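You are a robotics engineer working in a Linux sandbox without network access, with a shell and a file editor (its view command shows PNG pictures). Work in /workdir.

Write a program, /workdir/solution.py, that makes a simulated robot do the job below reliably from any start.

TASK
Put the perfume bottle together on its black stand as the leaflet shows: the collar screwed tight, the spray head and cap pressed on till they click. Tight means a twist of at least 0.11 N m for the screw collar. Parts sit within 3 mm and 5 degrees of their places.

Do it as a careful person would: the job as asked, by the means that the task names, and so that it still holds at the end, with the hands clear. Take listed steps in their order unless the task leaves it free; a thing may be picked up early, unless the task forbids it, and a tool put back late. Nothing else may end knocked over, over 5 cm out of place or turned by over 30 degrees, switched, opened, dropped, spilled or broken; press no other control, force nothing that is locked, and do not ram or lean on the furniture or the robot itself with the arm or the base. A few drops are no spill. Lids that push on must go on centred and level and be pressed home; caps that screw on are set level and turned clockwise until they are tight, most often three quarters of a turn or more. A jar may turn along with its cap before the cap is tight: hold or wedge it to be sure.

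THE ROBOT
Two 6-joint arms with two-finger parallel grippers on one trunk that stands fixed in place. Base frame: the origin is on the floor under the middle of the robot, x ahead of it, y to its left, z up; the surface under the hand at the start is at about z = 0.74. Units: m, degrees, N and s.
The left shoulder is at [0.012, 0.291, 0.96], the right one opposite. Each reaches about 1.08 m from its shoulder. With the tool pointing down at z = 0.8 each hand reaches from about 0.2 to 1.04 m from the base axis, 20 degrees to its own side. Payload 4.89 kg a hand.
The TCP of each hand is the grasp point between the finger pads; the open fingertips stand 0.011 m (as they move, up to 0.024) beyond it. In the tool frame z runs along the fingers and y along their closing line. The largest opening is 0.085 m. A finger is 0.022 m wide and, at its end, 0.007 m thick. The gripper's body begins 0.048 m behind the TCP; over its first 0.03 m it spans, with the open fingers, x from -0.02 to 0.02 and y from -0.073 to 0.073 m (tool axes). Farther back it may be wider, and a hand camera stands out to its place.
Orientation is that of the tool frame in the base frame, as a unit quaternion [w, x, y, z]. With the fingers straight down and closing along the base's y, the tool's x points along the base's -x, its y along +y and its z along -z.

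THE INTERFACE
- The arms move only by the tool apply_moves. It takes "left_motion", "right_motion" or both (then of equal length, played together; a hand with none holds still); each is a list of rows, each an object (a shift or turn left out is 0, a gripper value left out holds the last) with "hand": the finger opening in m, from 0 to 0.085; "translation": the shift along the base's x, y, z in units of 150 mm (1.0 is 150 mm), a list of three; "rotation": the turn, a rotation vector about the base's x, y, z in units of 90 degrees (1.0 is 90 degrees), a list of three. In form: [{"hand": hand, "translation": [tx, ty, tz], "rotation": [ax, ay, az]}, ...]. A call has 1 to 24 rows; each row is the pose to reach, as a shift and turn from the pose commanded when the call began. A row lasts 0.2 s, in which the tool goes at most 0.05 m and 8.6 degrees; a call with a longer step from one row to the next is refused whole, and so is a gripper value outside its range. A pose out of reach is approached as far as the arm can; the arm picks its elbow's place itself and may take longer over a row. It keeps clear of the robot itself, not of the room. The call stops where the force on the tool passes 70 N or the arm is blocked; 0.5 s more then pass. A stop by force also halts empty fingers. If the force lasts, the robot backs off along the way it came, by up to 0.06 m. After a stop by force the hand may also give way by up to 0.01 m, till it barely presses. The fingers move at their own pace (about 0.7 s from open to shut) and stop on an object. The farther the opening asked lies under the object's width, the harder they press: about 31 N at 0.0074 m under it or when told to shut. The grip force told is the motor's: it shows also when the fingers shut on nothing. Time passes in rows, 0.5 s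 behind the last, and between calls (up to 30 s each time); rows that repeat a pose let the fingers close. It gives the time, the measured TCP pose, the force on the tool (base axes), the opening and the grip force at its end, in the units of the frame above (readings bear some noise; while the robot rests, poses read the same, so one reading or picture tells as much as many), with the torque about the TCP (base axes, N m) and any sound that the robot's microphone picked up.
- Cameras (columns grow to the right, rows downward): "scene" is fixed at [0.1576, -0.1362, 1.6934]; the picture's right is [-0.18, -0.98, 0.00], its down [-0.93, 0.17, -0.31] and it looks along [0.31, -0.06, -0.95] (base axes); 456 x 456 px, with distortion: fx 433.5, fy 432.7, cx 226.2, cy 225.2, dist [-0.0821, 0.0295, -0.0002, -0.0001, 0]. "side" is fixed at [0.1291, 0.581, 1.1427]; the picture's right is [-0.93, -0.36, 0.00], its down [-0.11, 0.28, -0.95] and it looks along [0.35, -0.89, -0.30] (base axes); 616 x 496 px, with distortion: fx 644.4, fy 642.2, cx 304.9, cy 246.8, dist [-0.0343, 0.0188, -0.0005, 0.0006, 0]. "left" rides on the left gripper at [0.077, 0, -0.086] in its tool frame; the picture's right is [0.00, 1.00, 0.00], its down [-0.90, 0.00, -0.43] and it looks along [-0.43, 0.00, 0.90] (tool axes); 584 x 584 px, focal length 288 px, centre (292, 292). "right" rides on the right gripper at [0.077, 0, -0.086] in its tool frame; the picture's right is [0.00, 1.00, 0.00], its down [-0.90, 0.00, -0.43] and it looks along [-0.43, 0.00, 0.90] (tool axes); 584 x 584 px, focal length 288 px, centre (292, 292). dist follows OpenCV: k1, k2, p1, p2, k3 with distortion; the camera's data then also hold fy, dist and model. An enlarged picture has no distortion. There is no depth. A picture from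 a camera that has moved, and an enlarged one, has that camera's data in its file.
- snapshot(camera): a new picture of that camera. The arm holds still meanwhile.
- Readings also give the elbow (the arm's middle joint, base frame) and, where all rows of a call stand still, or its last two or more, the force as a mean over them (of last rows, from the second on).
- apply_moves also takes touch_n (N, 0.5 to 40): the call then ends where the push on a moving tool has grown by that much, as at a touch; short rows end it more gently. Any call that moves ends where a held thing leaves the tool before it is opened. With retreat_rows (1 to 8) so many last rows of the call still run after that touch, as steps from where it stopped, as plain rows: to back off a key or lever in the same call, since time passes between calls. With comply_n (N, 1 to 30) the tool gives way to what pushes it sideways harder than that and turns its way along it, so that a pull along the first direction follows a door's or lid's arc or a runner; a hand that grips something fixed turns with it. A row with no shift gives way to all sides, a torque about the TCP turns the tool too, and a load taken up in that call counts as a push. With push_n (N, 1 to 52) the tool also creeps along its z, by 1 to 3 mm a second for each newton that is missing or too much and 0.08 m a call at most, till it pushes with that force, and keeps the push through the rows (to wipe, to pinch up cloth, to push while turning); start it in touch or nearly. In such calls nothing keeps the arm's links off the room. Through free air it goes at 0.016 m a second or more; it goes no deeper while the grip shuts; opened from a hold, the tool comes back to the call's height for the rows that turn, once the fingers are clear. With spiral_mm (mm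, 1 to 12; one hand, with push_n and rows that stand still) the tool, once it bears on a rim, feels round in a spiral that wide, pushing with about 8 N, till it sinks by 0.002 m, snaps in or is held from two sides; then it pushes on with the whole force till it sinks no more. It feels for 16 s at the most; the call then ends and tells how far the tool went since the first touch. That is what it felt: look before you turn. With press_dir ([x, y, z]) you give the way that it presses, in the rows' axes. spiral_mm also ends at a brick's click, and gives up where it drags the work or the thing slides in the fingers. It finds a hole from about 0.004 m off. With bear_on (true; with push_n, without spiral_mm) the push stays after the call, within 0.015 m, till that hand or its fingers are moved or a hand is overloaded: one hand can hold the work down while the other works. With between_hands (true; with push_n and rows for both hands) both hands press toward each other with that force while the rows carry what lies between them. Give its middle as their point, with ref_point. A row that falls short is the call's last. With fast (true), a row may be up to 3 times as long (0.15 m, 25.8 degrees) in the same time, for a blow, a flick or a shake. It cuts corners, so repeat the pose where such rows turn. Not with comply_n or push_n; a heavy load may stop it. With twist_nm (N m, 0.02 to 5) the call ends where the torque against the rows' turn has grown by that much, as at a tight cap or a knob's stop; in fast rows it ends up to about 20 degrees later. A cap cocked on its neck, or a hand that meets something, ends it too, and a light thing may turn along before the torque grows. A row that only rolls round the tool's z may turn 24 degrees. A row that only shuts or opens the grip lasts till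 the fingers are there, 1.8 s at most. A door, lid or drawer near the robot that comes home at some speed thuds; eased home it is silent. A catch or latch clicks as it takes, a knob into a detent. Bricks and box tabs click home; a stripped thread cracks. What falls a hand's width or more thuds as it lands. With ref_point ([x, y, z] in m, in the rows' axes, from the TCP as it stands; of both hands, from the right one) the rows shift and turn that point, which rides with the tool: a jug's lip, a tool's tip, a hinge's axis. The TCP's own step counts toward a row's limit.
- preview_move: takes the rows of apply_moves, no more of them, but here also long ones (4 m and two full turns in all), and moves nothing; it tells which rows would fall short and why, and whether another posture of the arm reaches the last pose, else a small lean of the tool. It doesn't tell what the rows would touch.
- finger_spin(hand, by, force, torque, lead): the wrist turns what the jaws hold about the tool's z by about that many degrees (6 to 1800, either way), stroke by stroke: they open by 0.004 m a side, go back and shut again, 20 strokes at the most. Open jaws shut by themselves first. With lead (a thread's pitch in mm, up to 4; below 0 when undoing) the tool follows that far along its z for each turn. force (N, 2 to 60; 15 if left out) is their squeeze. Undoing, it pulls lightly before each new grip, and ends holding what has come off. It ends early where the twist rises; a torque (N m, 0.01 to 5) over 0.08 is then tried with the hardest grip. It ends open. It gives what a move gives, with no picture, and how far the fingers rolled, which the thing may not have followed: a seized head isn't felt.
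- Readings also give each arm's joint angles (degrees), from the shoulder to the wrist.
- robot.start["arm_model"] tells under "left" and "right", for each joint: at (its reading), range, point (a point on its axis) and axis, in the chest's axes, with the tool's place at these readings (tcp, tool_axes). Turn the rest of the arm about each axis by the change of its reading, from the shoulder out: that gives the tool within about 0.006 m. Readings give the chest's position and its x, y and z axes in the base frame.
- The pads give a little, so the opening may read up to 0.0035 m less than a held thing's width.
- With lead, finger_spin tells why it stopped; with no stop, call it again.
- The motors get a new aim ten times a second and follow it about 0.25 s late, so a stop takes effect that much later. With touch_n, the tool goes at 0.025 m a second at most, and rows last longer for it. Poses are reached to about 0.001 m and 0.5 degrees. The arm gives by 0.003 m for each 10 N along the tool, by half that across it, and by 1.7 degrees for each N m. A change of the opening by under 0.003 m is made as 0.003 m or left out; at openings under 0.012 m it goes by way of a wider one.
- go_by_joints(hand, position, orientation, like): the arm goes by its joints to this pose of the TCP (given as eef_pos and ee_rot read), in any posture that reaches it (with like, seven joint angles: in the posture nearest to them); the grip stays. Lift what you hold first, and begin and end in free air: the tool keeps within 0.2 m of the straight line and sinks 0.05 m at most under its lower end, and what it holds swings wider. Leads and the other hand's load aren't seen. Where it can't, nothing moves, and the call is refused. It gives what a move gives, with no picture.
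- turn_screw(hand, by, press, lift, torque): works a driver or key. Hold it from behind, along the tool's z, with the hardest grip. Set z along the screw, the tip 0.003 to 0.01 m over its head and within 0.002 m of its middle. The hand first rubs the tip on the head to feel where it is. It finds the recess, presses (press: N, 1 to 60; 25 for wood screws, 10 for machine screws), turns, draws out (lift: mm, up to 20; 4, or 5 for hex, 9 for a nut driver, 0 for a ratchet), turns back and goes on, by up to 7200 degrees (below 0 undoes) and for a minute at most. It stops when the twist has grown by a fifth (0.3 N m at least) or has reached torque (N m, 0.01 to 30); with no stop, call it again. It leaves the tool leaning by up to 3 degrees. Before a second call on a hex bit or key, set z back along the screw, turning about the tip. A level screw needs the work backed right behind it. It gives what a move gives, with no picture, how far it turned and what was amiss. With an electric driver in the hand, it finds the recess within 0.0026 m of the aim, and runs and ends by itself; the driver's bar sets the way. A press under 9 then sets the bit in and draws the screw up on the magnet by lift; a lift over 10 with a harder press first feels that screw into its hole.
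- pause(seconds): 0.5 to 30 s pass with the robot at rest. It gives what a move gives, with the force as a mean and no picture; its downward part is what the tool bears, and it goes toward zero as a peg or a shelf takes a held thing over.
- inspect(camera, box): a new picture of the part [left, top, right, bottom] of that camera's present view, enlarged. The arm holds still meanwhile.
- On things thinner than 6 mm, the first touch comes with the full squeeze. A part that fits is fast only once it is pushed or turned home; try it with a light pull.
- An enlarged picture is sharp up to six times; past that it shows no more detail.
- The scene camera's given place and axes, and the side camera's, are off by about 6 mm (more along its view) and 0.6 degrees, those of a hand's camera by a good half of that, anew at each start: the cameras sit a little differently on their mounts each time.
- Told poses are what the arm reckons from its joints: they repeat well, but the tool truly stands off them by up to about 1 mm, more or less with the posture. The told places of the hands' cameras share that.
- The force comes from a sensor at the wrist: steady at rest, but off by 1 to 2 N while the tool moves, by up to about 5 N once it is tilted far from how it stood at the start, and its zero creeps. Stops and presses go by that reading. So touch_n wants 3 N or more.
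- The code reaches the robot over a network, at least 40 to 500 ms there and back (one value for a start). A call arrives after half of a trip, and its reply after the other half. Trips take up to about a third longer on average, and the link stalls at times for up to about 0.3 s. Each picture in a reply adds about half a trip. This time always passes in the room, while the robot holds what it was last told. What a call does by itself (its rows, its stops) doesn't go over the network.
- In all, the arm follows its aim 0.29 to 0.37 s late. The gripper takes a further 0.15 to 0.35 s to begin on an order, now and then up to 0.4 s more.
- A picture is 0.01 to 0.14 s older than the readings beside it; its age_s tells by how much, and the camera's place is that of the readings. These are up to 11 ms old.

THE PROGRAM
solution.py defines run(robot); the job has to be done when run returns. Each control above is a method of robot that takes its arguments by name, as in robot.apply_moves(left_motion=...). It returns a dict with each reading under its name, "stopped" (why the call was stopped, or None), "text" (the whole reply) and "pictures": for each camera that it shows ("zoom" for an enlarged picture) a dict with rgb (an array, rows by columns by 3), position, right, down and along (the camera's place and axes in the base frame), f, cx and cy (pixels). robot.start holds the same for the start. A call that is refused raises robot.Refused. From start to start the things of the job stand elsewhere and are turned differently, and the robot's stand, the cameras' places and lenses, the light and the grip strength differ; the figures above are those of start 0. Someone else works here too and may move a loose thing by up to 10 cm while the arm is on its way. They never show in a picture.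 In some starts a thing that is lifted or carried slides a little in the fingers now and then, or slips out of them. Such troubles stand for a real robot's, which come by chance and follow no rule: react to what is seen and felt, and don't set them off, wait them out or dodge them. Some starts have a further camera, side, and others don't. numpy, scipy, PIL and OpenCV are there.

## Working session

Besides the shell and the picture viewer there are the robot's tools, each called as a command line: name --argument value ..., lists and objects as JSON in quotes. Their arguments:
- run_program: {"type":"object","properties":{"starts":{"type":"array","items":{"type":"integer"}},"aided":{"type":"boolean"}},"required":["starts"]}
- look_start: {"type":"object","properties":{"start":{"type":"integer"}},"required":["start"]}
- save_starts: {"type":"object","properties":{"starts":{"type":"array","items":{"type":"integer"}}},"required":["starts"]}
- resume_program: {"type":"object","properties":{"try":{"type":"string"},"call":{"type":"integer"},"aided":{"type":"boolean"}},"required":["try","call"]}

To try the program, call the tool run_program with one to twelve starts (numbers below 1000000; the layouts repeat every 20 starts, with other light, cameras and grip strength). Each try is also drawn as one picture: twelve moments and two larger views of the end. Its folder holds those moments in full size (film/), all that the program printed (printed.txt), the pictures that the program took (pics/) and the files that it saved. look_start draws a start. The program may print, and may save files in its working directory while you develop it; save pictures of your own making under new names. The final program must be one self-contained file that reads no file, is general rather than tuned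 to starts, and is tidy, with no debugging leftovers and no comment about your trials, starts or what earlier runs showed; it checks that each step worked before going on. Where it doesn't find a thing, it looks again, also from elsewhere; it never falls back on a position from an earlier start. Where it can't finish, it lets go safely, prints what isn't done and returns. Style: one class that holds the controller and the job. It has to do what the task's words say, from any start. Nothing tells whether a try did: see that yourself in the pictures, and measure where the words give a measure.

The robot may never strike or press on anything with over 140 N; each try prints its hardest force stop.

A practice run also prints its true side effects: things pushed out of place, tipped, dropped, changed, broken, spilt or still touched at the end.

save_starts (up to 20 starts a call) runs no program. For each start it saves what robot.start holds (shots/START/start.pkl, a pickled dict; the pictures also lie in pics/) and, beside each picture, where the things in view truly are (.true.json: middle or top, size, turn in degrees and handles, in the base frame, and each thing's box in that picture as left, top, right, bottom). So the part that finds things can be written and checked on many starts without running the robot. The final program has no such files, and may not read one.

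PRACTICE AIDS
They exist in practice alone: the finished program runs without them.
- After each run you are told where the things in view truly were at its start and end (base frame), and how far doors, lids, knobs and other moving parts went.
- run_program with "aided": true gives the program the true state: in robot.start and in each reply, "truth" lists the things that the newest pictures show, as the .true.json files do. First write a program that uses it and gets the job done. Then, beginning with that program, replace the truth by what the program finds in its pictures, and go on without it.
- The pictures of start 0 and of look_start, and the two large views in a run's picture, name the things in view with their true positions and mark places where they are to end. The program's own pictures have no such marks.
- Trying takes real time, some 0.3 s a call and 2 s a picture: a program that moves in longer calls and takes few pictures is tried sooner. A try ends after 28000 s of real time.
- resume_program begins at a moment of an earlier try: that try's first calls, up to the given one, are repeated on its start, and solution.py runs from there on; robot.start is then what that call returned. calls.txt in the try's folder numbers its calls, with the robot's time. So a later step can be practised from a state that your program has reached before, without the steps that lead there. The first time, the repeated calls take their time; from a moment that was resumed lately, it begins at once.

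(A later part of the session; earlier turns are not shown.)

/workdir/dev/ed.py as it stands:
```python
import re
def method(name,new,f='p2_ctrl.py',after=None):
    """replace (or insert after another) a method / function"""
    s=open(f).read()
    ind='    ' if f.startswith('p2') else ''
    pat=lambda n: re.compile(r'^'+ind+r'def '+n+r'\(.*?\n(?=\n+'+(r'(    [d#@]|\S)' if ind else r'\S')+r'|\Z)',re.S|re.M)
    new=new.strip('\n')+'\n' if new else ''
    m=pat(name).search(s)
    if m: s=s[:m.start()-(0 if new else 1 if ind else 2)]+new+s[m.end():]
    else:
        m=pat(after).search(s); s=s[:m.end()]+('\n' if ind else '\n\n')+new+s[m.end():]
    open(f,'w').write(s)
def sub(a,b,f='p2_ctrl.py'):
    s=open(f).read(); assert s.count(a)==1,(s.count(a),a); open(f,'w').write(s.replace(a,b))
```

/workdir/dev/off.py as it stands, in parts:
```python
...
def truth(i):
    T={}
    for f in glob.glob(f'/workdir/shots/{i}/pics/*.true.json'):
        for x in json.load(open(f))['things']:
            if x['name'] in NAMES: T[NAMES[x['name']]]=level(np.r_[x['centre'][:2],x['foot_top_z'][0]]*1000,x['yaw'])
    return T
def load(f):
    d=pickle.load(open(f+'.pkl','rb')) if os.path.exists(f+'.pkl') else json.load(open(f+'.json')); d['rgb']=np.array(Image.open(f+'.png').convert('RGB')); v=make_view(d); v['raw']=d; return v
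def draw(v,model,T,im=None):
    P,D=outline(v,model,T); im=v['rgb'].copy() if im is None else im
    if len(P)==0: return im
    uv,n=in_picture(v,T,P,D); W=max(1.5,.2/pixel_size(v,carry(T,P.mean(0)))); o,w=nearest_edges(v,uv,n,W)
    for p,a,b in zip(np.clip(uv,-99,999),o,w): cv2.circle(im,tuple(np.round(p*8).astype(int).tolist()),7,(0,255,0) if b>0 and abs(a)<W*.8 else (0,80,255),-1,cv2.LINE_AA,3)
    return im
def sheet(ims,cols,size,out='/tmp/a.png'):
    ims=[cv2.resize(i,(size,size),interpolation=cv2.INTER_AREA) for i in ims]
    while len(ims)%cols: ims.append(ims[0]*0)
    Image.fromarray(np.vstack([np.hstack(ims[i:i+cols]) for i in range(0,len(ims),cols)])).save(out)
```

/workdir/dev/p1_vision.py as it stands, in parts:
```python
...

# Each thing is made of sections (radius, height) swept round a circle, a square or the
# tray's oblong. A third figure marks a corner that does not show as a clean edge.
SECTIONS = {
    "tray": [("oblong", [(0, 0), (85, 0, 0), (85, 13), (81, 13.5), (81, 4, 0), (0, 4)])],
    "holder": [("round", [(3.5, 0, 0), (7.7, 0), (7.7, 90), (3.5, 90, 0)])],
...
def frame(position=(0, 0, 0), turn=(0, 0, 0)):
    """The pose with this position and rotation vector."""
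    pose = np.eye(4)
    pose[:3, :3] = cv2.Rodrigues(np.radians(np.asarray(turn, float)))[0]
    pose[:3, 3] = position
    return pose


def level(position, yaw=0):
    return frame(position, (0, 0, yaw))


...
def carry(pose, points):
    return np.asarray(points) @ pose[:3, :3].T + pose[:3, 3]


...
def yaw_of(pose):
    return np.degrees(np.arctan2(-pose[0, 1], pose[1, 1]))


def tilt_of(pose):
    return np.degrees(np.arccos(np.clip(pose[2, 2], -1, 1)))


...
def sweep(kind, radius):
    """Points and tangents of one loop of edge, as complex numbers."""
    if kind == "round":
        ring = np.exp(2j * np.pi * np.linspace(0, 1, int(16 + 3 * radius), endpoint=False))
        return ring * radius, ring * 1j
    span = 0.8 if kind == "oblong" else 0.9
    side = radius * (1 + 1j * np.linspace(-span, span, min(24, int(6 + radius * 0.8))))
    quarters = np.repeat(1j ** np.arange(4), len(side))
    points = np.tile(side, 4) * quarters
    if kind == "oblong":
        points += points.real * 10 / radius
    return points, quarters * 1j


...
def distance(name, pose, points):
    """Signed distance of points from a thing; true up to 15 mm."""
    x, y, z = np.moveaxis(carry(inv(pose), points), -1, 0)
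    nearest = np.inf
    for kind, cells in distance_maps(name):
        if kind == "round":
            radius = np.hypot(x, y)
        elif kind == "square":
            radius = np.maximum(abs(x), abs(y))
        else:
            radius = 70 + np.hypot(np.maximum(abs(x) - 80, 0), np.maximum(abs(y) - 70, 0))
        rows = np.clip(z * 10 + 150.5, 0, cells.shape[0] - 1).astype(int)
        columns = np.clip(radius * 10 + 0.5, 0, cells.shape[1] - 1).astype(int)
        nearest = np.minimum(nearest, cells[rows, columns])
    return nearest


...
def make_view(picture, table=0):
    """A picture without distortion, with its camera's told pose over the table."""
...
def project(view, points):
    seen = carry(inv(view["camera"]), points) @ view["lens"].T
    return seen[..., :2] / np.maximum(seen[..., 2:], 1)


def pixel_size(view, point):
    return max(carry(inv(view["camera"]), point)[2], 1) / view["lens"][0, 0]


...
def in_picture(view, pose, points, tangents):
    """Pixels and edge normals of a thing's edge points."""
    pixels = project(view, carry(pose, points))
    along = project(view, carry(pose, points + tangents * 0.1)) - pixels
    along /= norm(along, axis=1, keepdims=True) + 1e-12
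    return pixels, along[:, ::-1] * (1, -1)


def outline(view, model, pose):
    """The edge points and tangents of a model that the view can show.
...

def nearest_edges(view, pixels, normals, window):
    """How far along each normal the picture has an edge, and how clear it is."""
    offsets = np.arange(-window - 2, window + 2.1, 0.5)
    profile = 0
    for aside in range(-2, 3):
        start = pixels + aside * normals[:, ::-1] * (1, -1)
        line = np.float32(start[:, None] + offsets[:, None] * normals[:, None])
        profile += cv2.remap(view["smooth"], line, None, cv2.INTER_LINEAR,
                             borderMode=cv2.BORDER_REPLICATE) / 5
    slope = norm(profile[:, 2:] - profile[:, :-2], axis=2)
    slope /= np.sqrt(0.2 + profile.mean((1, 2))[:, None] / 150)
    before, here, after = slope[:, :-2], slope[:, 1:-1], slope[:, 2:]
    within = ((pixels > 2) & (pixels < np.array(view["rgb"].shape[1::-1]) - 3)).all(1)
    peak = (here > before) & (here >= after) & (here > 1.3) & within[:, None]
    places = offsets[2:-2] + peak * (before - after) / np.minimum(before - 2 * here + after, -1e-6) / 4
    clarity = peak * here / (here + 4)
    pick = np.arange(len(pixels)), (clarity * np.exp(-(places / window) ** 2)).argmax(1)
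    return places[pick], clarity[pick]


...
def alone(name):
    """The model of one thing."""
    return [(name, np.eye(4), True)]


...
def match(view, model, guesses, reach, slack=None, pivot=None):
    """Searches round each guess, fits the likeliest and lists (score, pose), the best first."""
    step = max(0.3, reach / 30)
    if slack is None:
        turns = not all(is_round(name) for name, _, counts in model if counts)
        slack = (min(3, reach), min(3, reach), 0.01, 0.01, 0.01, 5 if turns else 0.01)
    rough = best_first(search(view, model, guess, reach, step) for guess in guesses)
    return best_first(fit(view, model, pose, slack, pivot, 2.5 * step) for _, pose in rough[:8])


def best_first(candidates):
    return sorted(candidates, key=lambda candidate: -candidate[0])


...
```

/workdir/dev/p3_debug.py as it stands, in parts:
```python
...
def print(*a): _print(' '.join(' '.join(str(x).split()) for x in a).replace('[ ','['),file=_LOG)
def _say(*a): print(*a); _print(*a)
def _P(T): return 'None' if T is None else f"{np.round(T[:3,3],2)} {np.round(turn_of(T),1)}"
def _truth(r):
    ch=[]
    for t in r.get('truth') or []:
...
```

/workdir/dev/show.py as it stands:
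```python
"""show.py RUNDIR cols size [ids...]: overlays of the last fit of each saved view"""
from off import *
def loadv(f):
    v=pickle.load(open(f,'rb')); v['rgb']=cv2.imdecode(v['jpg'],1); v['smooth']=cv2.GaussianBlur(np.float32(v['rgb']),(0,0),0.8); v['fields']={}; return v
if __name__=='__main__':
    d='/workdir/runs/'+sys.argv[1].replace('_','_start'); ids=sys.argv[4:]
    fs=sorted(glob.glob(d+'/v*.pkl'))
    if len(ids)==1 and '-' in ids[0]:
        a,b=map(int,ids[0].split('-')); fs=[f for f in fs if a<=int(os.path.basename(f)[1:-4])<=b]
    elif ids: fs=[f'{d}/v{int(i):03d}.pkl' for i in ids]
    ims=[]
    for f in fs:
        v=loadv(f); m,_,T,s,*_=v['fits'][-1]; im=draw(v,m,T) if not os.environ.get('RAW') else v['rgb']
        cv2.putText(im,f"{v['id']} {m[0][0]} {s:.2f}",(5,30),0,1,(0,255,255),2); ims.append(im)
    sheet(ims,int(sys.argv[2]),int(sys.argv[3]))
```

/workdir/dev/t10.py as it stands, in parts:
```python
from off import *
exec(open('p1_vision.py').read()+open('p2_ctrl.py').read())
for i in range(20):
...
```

View /tmp/a.png

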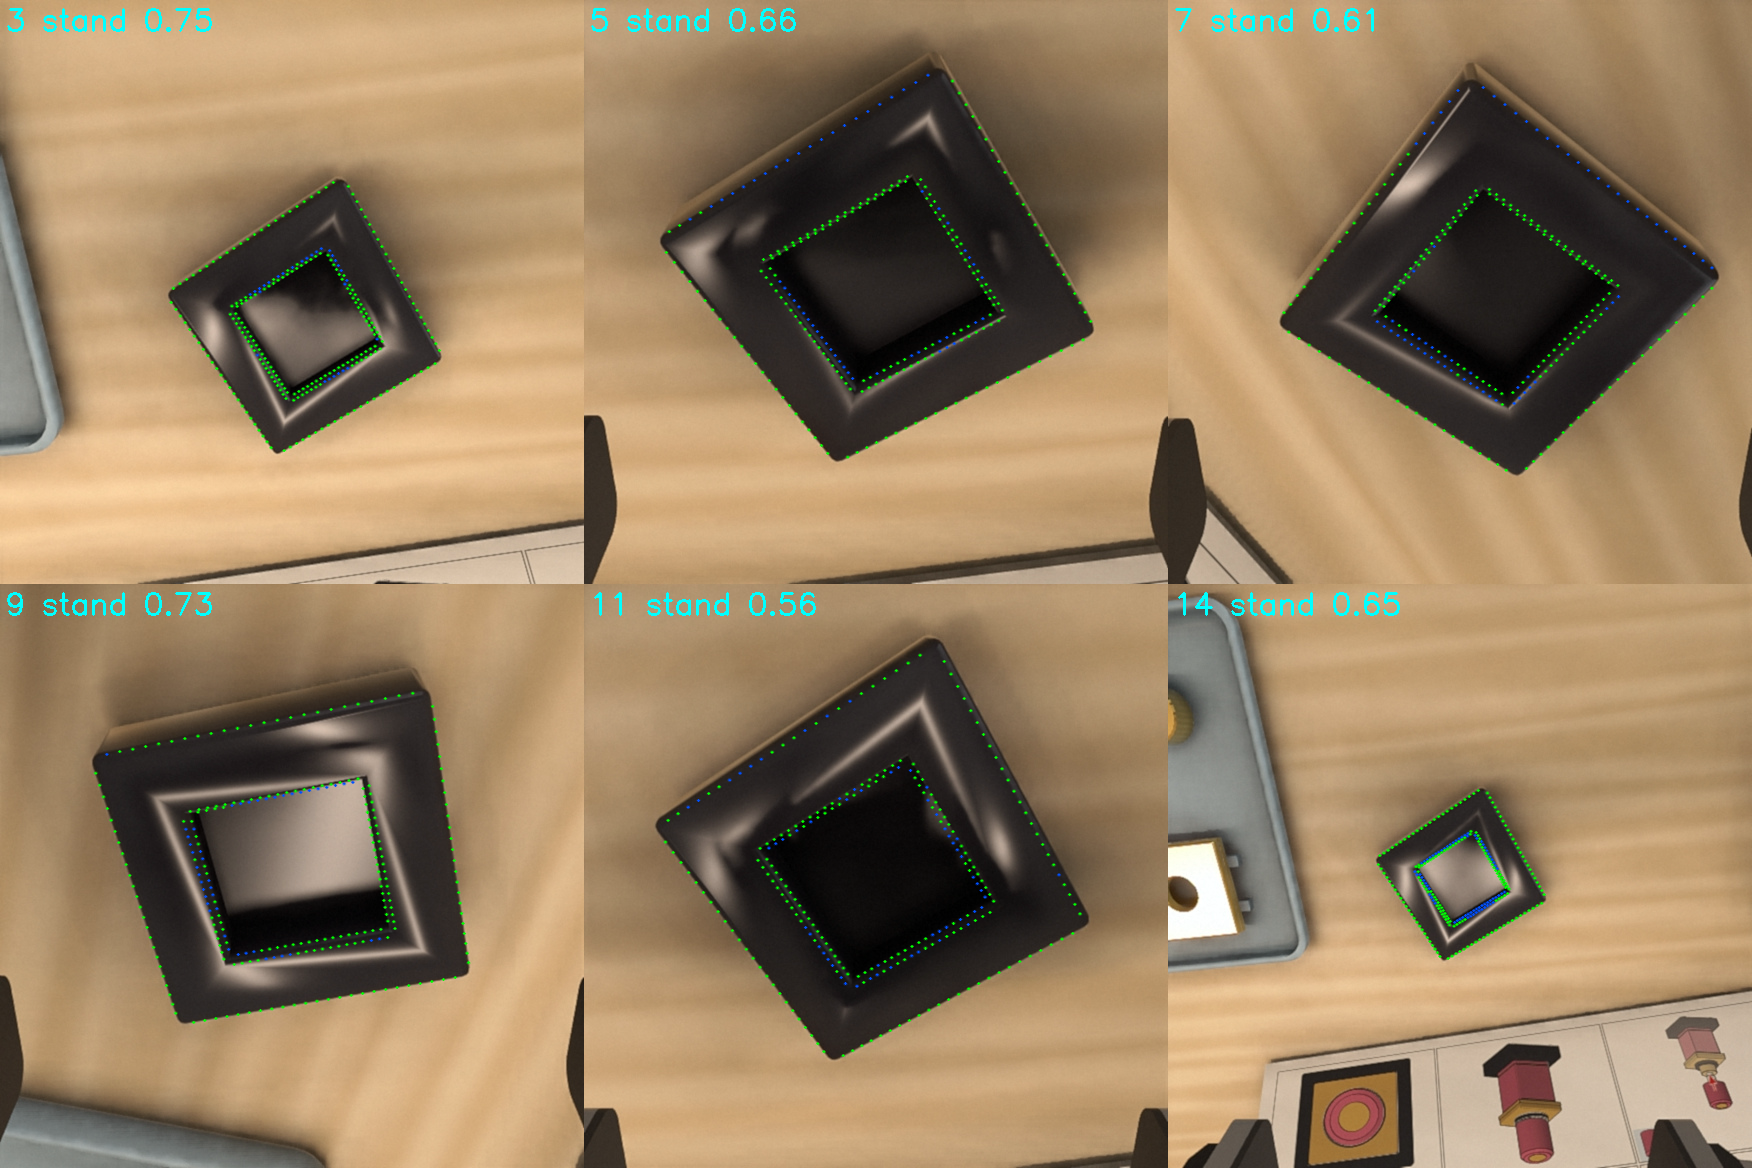

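```bash
cd /workdir/dev; python - <<'E'
from ed import *
V='p1_vision.py'
method('refine','''
def refine(views, model, poses, slack, start):
    """Finds the values for which the model best lies on the edges, and gives (score, values).

    poses(values) lists the model's pose in each view; slack holds the values' likely sizes,
    and start is how far off the edges may be at first.
    """
    values, stiffness = np.zeros(len(slack)), np.diag(1 / np.array(slack, float) ** 2)
    for stage, share in enumerate((1, 1, 0.7, 0.5, 0.35, 0.25, 0, 0)):
        present = poses(values)
        nudged = zip(*(poses(values + small) for small in np.eye(len(slack)) / 100))
        if stage in (0, 3):
            outlines = [outline(view, model, pose) for view, pose in zip(views, present)]
        matrix, pull, score = stiffness.copy(), -stiffness @ values, 0
        for view, pose, others, (points, tangents) in zip(views, present, nudged, outlines):
            if len(points) < 12:
                continue
            pixel = pixel_size(view, carry(pose, points.mean(0)))
            window = max(1.5, 0.2 / pixel, share * start / pixel)
            pixels, normals = in_picture(view, pose, points, tangents)
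            offsets, clarity = nearest_edges(view, pixels, normals, window)
            weights = clarity / (1 + (1.5 * offsets / window) ** 2) ** 2 / window ** 2
            rates = np.array([((project(view, carry(other, points)) - pixels) * normals).sum(1)
                              for other in others]) * 100
            matrix += rates * weights @ rates.T
            pull += rates * weights @ offsets
            score += np.mean(clarity * np.exp(-(offsets / window) ** 4)) / len(views)
        values = values + np.linalg.solve(matrix, pull)
    return score, values
''',V,after='nearest_edges')
method('fit','''
def fit(views, model, pose, slack, pivot=None, start=0.8):
    """Fits a pose to the views; slack holds the likely shifts and turns in the pivot's axes."""
    pivot = frame(pose[:3, 3]) if pivot is None else pivot
    local = inv(pivot) @ pose

    def poses(values):
        return [pivot @ frame(values[:3], values[3:]) @ local] * len(views)

    score, values = refine(views, model, poses, slack, start)
    return score, poses(values)[0]
''',V)
sub('best_first(fit(view, model','best_first(fit([view], model',V)
E
cat > t11.py <<'E'
from show import *
np.set_printoptions(suppress=True,precision=2,linewidth=200)
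def solve(views, told, stand):
    def poses(x):
        mount, place = told @ frame(x[:3], x[3:6]), stand @ level((x[6], x[7], 0), x[8])
        return [v["camera"] @ inv(v["hand"] @ mount) @ place for v in views]
    corners = np.array(list(itertools.product((-25, 25), (-25, 25), [19])))
    slack=np.array((4,4,6,.5,.5,.5,30,30,10))
    def misfit(x):
        e=[(project(v,carry(p,corners))-project(v,carry(v['seen'],corners))).ravel()*pixel_size(v,p[:3,3]) for v,p in zip(views,poses(x))]
        return np.concatenate(e+[x/slack*.3])
    x0=least_squares(misfit,np.zeros(9),loss='soft_l1',f_scale=.3).x
    s,dx=refine(views,alone('stand'),lambda d:poses(x0+d),(1,1,1,.2,.2,.2,1,1,.5),1)
    return x0,x0+dx,s
for s in (0,3,5,6,7,8,9,10,11,12):
    fs=sorted(glob.glob(f'/workdir/runs/015_start{s}/v*.pkl'))[1:]
    V=[loadv(f) for f in fs[:5]]
    if V[4]['hand'][2,3]>100 or V[1]['hand'][2,3]>100: continue
    for v in V: v['seen']=v['fits'][-1][2]
    told=inv(V[0]['hand'])@V[0]['camera']; T=V[0]['seen']
    a,b,sc=solve(V,told,level(T[:3,3]*(1,1,0),yaw_of(T)))
    print(s,a[:6],b[:6]-a[:6],round(sc,2))
    # check on close views of right-hand parts: free depth
    for x in (a,b):
      out=[]
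      for f in fs:
        v=pickle.load(open(f,'rb')); m,_,T,_=v['fits'][-1]
        if v.get('load') and m[0][0] in('plate','cap','band','collar') and len(m)==1 and T[2,3]<15:
            v=loadv(f); c=v['hand']@told@frame(x[:3],x[3:6]); T=c@inv(v['camera'])@T; v['camera']=c
            sc,T=fit([v],m,T,(3,3,3,.1,.5,.5)); out.append((m[0][0],np.array([(inv(v['hand'])@T)[1,3],T[2,3]])))
      print('   ',*[f'{n}{o}' for n,o in out])
E
python t11.py
```

```text
0 [-4.82  2.68 -3.72  0.53 -0.16  0.22] [-0.14  0.17  0.09  0.05  0.04 -0.05] 0.7
    plate[-0.37 11.28] collar[-0.32  5.01] band[-0.35  4.46] cap[-0.36  4.75]
    plate[-0.4  11.22] collar[-0.35  4.93] band[-0.38  4.38] cap[-0.38  4.68]
3 [-2.96  0.59 -7.47  0.07  0.03 -0.06] [-0.02  0.1   0.04  0.05  0.02  0.02] 0.7
    plate[ 0.24 11.28] collar[0.25 5.24]
    plate[ 0.25 11.23] collar[0.26 5.19]
5 [-0.25  2.19  5.02 -0.13 -0.39  0.02] [-0.06 -0.01  0.05  0.    0.02 -0.03] 0.71
    plate[-0.14 11.07] collar[-0.1   4.82] band[-0.11  0.17] cap[-0.15  4.53]
    plate[-0.15 11.01] collar[-0.11  4.76] band[-0.11  0.11] cap[-0.16  4.47]
6 [-5.03  0.8   5.71  0.06  0.05 -0.06] [-0.05 -0.37 -0.32 -0.1  -0.01 -0.05] 0.68
    plate[-0.11 10.91] collar[-0.09  4.47] band[-0.1  0.3] cap[-0.07  4.55]
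    plate[-0.16 11.16] collar[-0.14  4.71] band[-0.14  0.54] cap[-0.13  4.82]
7 [-4.73 -2.03  1.27  0.18 -0.05  0.27] [ 0.07  0.09  0.21  0.01  0.01 -0.06] 0.72
    plate[-0.06 10.8 ] collar[-0.02  4.29] band[-0.02  3.98] cap[-0.16  4.23]
    plate[ 0.06 10.62] collar[0.1  4.09] band[0.09 3.82] cap[-0.05  4.07]
8 [-1.25 -3.44 -8.17 -0.35 -0.07  0.54] [-0.3   0.63  0.45  0.17  0.1  -0.14] 0.64
    plate[-0.15 11.5 ] collar[-0.11  5.09] band[-0.09  4.5 ] cap[-0.15  4.77]
    plate[-0.14 11.12] collar[-0.11  4.71] band[-0.09  4.12] cap[-0.14  4.39]
9 [ 0.82  6.7   2.81  0.53  0.1  -0.1 ] [ 0.25 -0.35 -0.14 -0.11 -0.03  0.07] 0.65
    plate[-0.18 11.46] collar[-0.15  4.82] band[-0.17  0.34] cap[-0.24  4.75]
    plate[ 0.   11.57] collar[0.02 4.93] band[-0.01  0.45] cap[-0.08  4.87]
10 [-1.78  0.26 -0.47  0.17 -0.02  0.03] [ 0.29  0.13 -0.05  0.02 -0.04  0.01] 0.69
    plate[ 0.01 11.16] collar[0.04 4.71] band[0.01 0.16] cap[0.05 4.32]
    plate[ 0.2  11.27] collar[0.23 4.82] band[0.19 0.25] cap[0.23 4.4 ]
11 [-1.31 -1.8   0.97 -0.09 -0.18  0.05] [ 0.09  0.24  0.06  0.07 -0.03  0.04] 0.65
    plate[ 0.23 11.26] collar[0.27 4.83] band[0.24 0.3 ] cap[0.19 4.73]
    plate[ 0.23 11.21] collar[0.26 4.77] band[0.24 0.25] cap[0.19 4.67]
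12 [  0.3   -1.69  11.61 -16.08 -15.21  -3.31] [-0.1   0.29  0.17  0.12  0.05 -0.03] 0.22
    plate[-32.13  28.81] plate[-36.24  11.99]
    plate[-32.12  28.54] plate[-36.23  11.51]
```

```bash
cd /workdir/dev
python - <<'E'
from ed import *
V='p1_vision.py'
sub('''# Each thing is made of sections (radius, height) swept round a circle, a square or the
# tray's oblong. A third figure marks a corner that does not show as a clean edge.
SECTIONS = {
    "tray": [("oblong",''','''# Oblongs: how much longer than wide each half is, and the radius where the corners' rounding begins.
OBLONGS = {"tray": (10, 70), "sheet": (50, 150)}

# Each thing is made of sections (radius, height) swept round a circle, a square or an oblong.
# A third figure marks a corner that does not show as a clean edge.
SECTIONS = {
    "leaflet": [("sheet", [(0, 0), (160, 0), (160, 100, 0), (0, 100)])],
    "tray": [("tray",''',V)
sub('span = 0.8 if kind == "oblong" else 0.9','span = 0.8 if kind in OBLONGS else 0.9',V)
sub('''    if kind == "oblong":
        points += points.real * 10 / radius''','''    if kind in OBLONGS:
        points += points.real * OBLONGS[kind][0] / radius''',V)
sub('''            radius = 70 + np.hypot(np.maximum(abs(x) - 80, 0), np.maximum(abs(y) - 70, 0))''','''            longer, core = OBLONGS[kind]
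            radius = core + np.hypot((abs(x) - core - longer).clip(0), (abs(y) - core).clip(0))''',V)
E
cat > t12.py <<'E'
from off import *
np.set_printoptions(suppress=True,precision=1,linewidth=200)
ims=[]
for i in range(20):
    st=pickle.load(open(f'/workdir/shots/{i}/start.pkl','rb')); T=truth(i); v=make_view(st['pictures']['scene'],740)
    c=T['stand'][:3,3]*(1,1,0)
    G=[level(c+(200,0,132),yaw)@frame(turn=(-125,0,0)) for yaw in range(-130,-49,2)]
    s,P=match(v,alone('leaflet'),G,200,(9,9,5,1,1,5))[0]
    print(i,round(s,2),(P-T['leaflet'])[:2,3],P[2,3].round(),round(tilt_of(P)),round(np.degrees(np.arctan2(P[1,0],P[0,0]))-yaw_of(T['leaflet'])))
    ims.append(draw(v,alone('leaflet'),P))
sheet(ims[:6],3,456)
print([(j['at'],j['range']) for j in st['arm_model']['right']['joints']] if 'joints' in st['arm_model']['right'] else st['arm_model']['right'])
E
python t12.py
```

```text
0 0.69 [-17.9   6.5] 136.0 125 -1
1 0.59 [-43.8   5.8] 130.0 125 1
2 0.72 [-23.8   8.2] 133.0 125 0
3 0.63 [-21.8   7.7] 128.0 124 1
4 0.75 [-41.    8.3] 129.0 125 0
5 0.67 [-33.1  -6.5] 130.0 125 -1
6 0.72 [-7.6 -4.4] 134.0 125 0
7 0.63 [-11.8   1.4] 133.0 125 -4
8 0.71 [-1.2 -7.4] 136.0 126 -3
9 0.73 [-34.6   1.3] 130.0 124 -1
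10 0.69 [-31.1  -9.3] 129.0 125 0
11 0.73 [-28.6   4.9] 132.0 124 0
12 0.69 [-41.4   5.9] 128.0 125 -1
13 0.71 [-12.6   5.5] 131.0 125 1
14 0.71 [-13.7  -1.3] 129.0 124 -1
15 0.68 [-29.4   5.7] 129.0 125 -1
16 0.77 [-40.1  -3.6] 132.0 125 0
17 0.74 [-36.  -10.4] 128.0 124 0
18 0.68 [-30.9  -2.7] 131.0 125 2
19 0.45 [-19.8   1.2] 130.0 124 -3
{'at': [9.13, 11.76, 0.0, 86.61, 98.33, 90.07, 9.28], 'range': [[-170.0, 170.0], [-95.0, 112.0], [0.0, 0.0], [2.0, 164.0], [-66.0, 273.0], [-170.0, 170.0], [-175.0, 175.0]], 'point': [[0.06, -0.42, 0.0], [0.0381, -0.2838, 0.0], [0.0381, -0.2838, 0.0], [0.1444, -0.3993, 0.4161], [0.5273, -0.3378, 0.359], [0.5072, -0.2124, 0.359], [0.6059, -0.1966, 0.2589]], 'axis': [[0.0, 0.0, 1.0], [-0.1587, 0.9873, 0.0], [0.0, 0.0, 0.0], [-0.1587, 0.9873, 0.0], [0.1587, -0.9873, 0.0], [-0.9873, -0.1587, 0.0007], [-0.0005, -0.0013, -1.0]], 'slides': [False, False, False, False, False, False, False], 'tcp': [0.6058, -0.1968, 0.1169], 'tool_axes': [[-1.0, 0.0026, 0.0005], [0.0026, 1.0, -0.0013], [-0.0005, -0.0013, -1.0]]}
```

View /tmp/a.png

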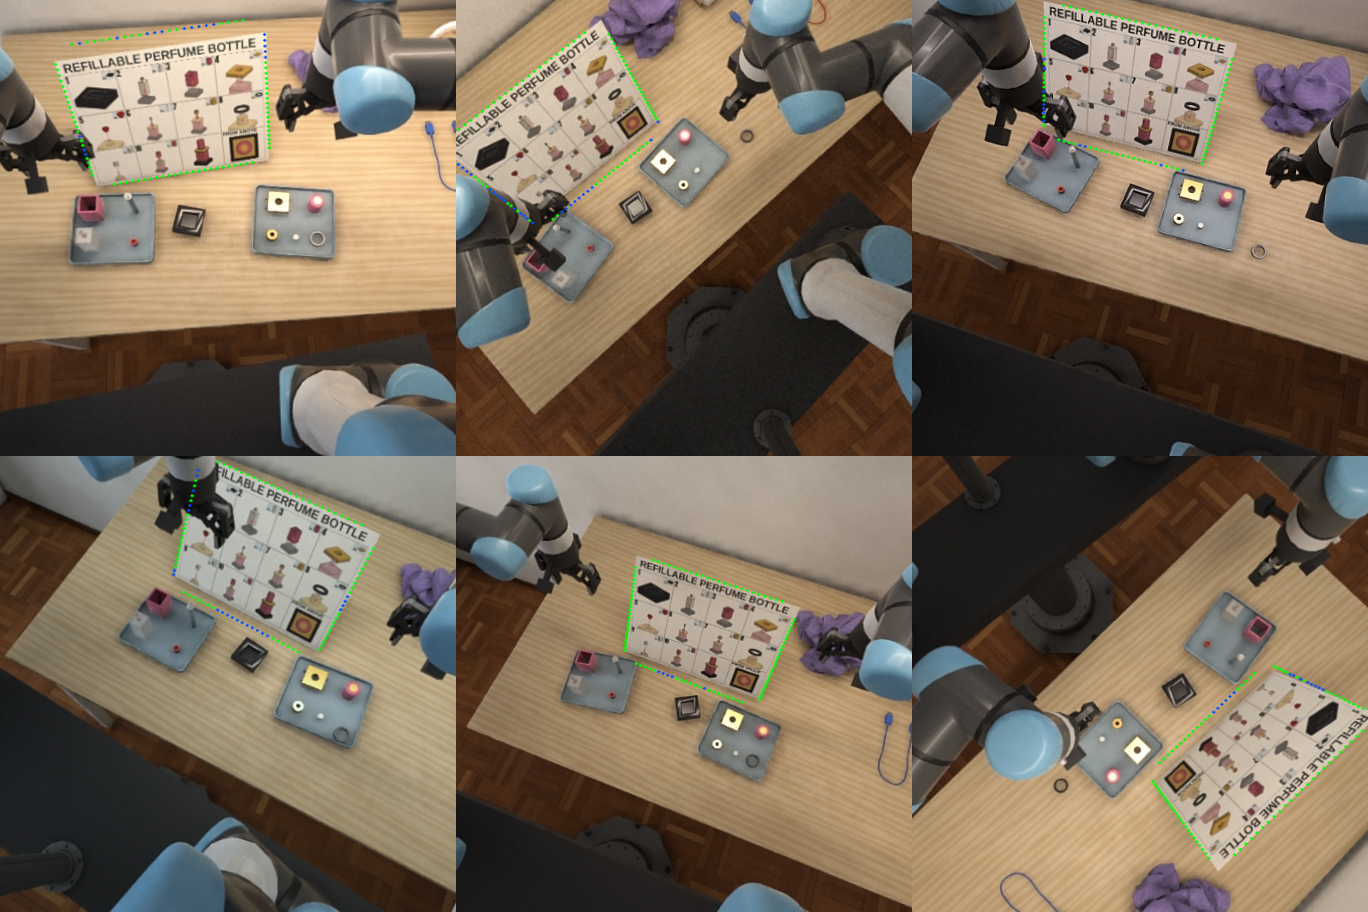

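```bash
cd /workdir/dev; sed -i 's/"sheet": (50, 150)/"sheet": (61.5, 140)/; s/(160, 0), (160, 100, 0)/(148.5, 0), (148.5, 100, 0)/' p1_vision.py; for a in 115 120 125; do echo $a; sed "s/-125/-$a/; s/(9,9,5,1,1,5)/(9,9,3,1,4,5)/" t12.py | grep -v arm_model > /tmp/t.py; cp /tmp/t.py t13.py; python t13.py | tr '\n' ';'; echo; done
```

```text
115
0 0.67 [-32.9   8. ] 131.0 115 -1;1 0.73 [-28.2   1.9] 130.0 116 0;2 0.79 [-12.3   8.5] 133.0 118 1;3 0.65 [-39.2   6.1] 132.0 117 -2;4 0.76 [-44.1   9. ] 131.0 114 0;5 0.73 [-30.5  -6.1] 131.0 116 -1;6 0.76 [-36.3  -6.9] 131.0 114 0;7 0.7 [-37.4   0.4] 132.0 113 0;8 0.8 [-27.3 -10.7] 130.0 118 2;9 0.77 [-35.6  -0.2] 131.0 114 -1;10 0.75 [-29.2 -10.4] 130.0 115 -1;11 0.76 [-30.5   6. ] 131.0 113 0;12 0.76 [-39.1   6. ] 131.0 116 -1;13 0.82 [-9.8  4.7] 134.0 116 1;14 0.86 [-8.1 -2. ] 135.0 118 0;15 0.8 [-32.6   6.1] 132.0 112 0;16 0.72 [-26.3   0.5] 133.0 117 -4;17 0.75 [-40.2  -9.4] 131.0 113 -1;18 0.8 [-7.7 -3.2] 132.0 114 0;19 0.6 [-23.2  -0.4] 132.0 116 1;
120
0 0.83 [-29.3   6.2] 128.0 122 -1;1 0.76 [-28.    1.8] 131.0 121 1;2 0.77 [-7.6  8.9] 135.0 122 1;3 0.73 [-17.1   8.5] 133.0 119 1;4 0.87 [-34.2   7.9] 132.0 120 0;5 0.83 [-22.9  -6.4] 132.0 120 -1;6 0.79 [-21.8  -6. ] 131.0 122 0;7 0.78 [-27.5   1.1] 133.0 119 0;8 0.86 [-24.4  -9.1] 133.0 122 1;9 0.85 [-27.2   0.2] 134.0 119 -1;10 0.84 [-21.8 -10. ] 132.0 119 0;11 0.85 [-21.7   5.2] 135.0 119 0;12 0.87 [-32.    5.6] 131.0 120 -1;13 0.77 [-2.8  4.1] 135.0 119 0;14 0.79 [-2.3 -3.7] 135.0 122 0;15 0.86 [-21.5   6.9] 133.0 119 0;16 0.88 [-31.5  -2.8] 135.0 119 -1;17 0.87 [-29.5 -10.1] 132.0 119 0;18 0.74 [-21.6  -1.8] 134.0 124 1;19 0.62 [-17.4  -1.1] 135.0 119 0;
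125
0 0.83 [-29.2   6.2] 128.0 122 -1;1 0.71 [-31.5   2.2] 131.0 124 1;2 0.77 [-16.2   8.6] 134.0 121 0;3 0.71 [-9.2  8.5] 132.0 123 0;4 0.84 [-29.9   7.8] 135.0 123 1;5 0.72 [-21.8  -6.6] 133.0 124 -1;6 0.79 [-21.8  -5.9] 131.0 122 0;7 0.76 [-22.5  -0.3] 134.0 122 0;8 0.86 [-24.4  -8.7] 133.0 122 0;9 0.81 [-22.3   0.9] 135.0 122 -1;10 0.83 [-18.2 -10.4] 134.0 122 0;11 0.75 [-18.7   4.9] 133.0 123 -2;12 0.86 [-28.4   5.7] 133.0 122 -1;13 0.69 [-5.7  5.5] 133.0 126 1;14 0.77 [-0.6 -4.6] 132.0 122 0;15 0.76 [-25.7   6.5] 132.0 122 -1;16 0.82 [-26.1  -2.5] 136.0 123 -1;17 0.86 [-25.8 -10. ] 135.0 122 0;18 0.81 [ 4.8 -4.3] 133.0 122 0;19 0.49 [-23.7   2.4] 131.0 125 -2;
```

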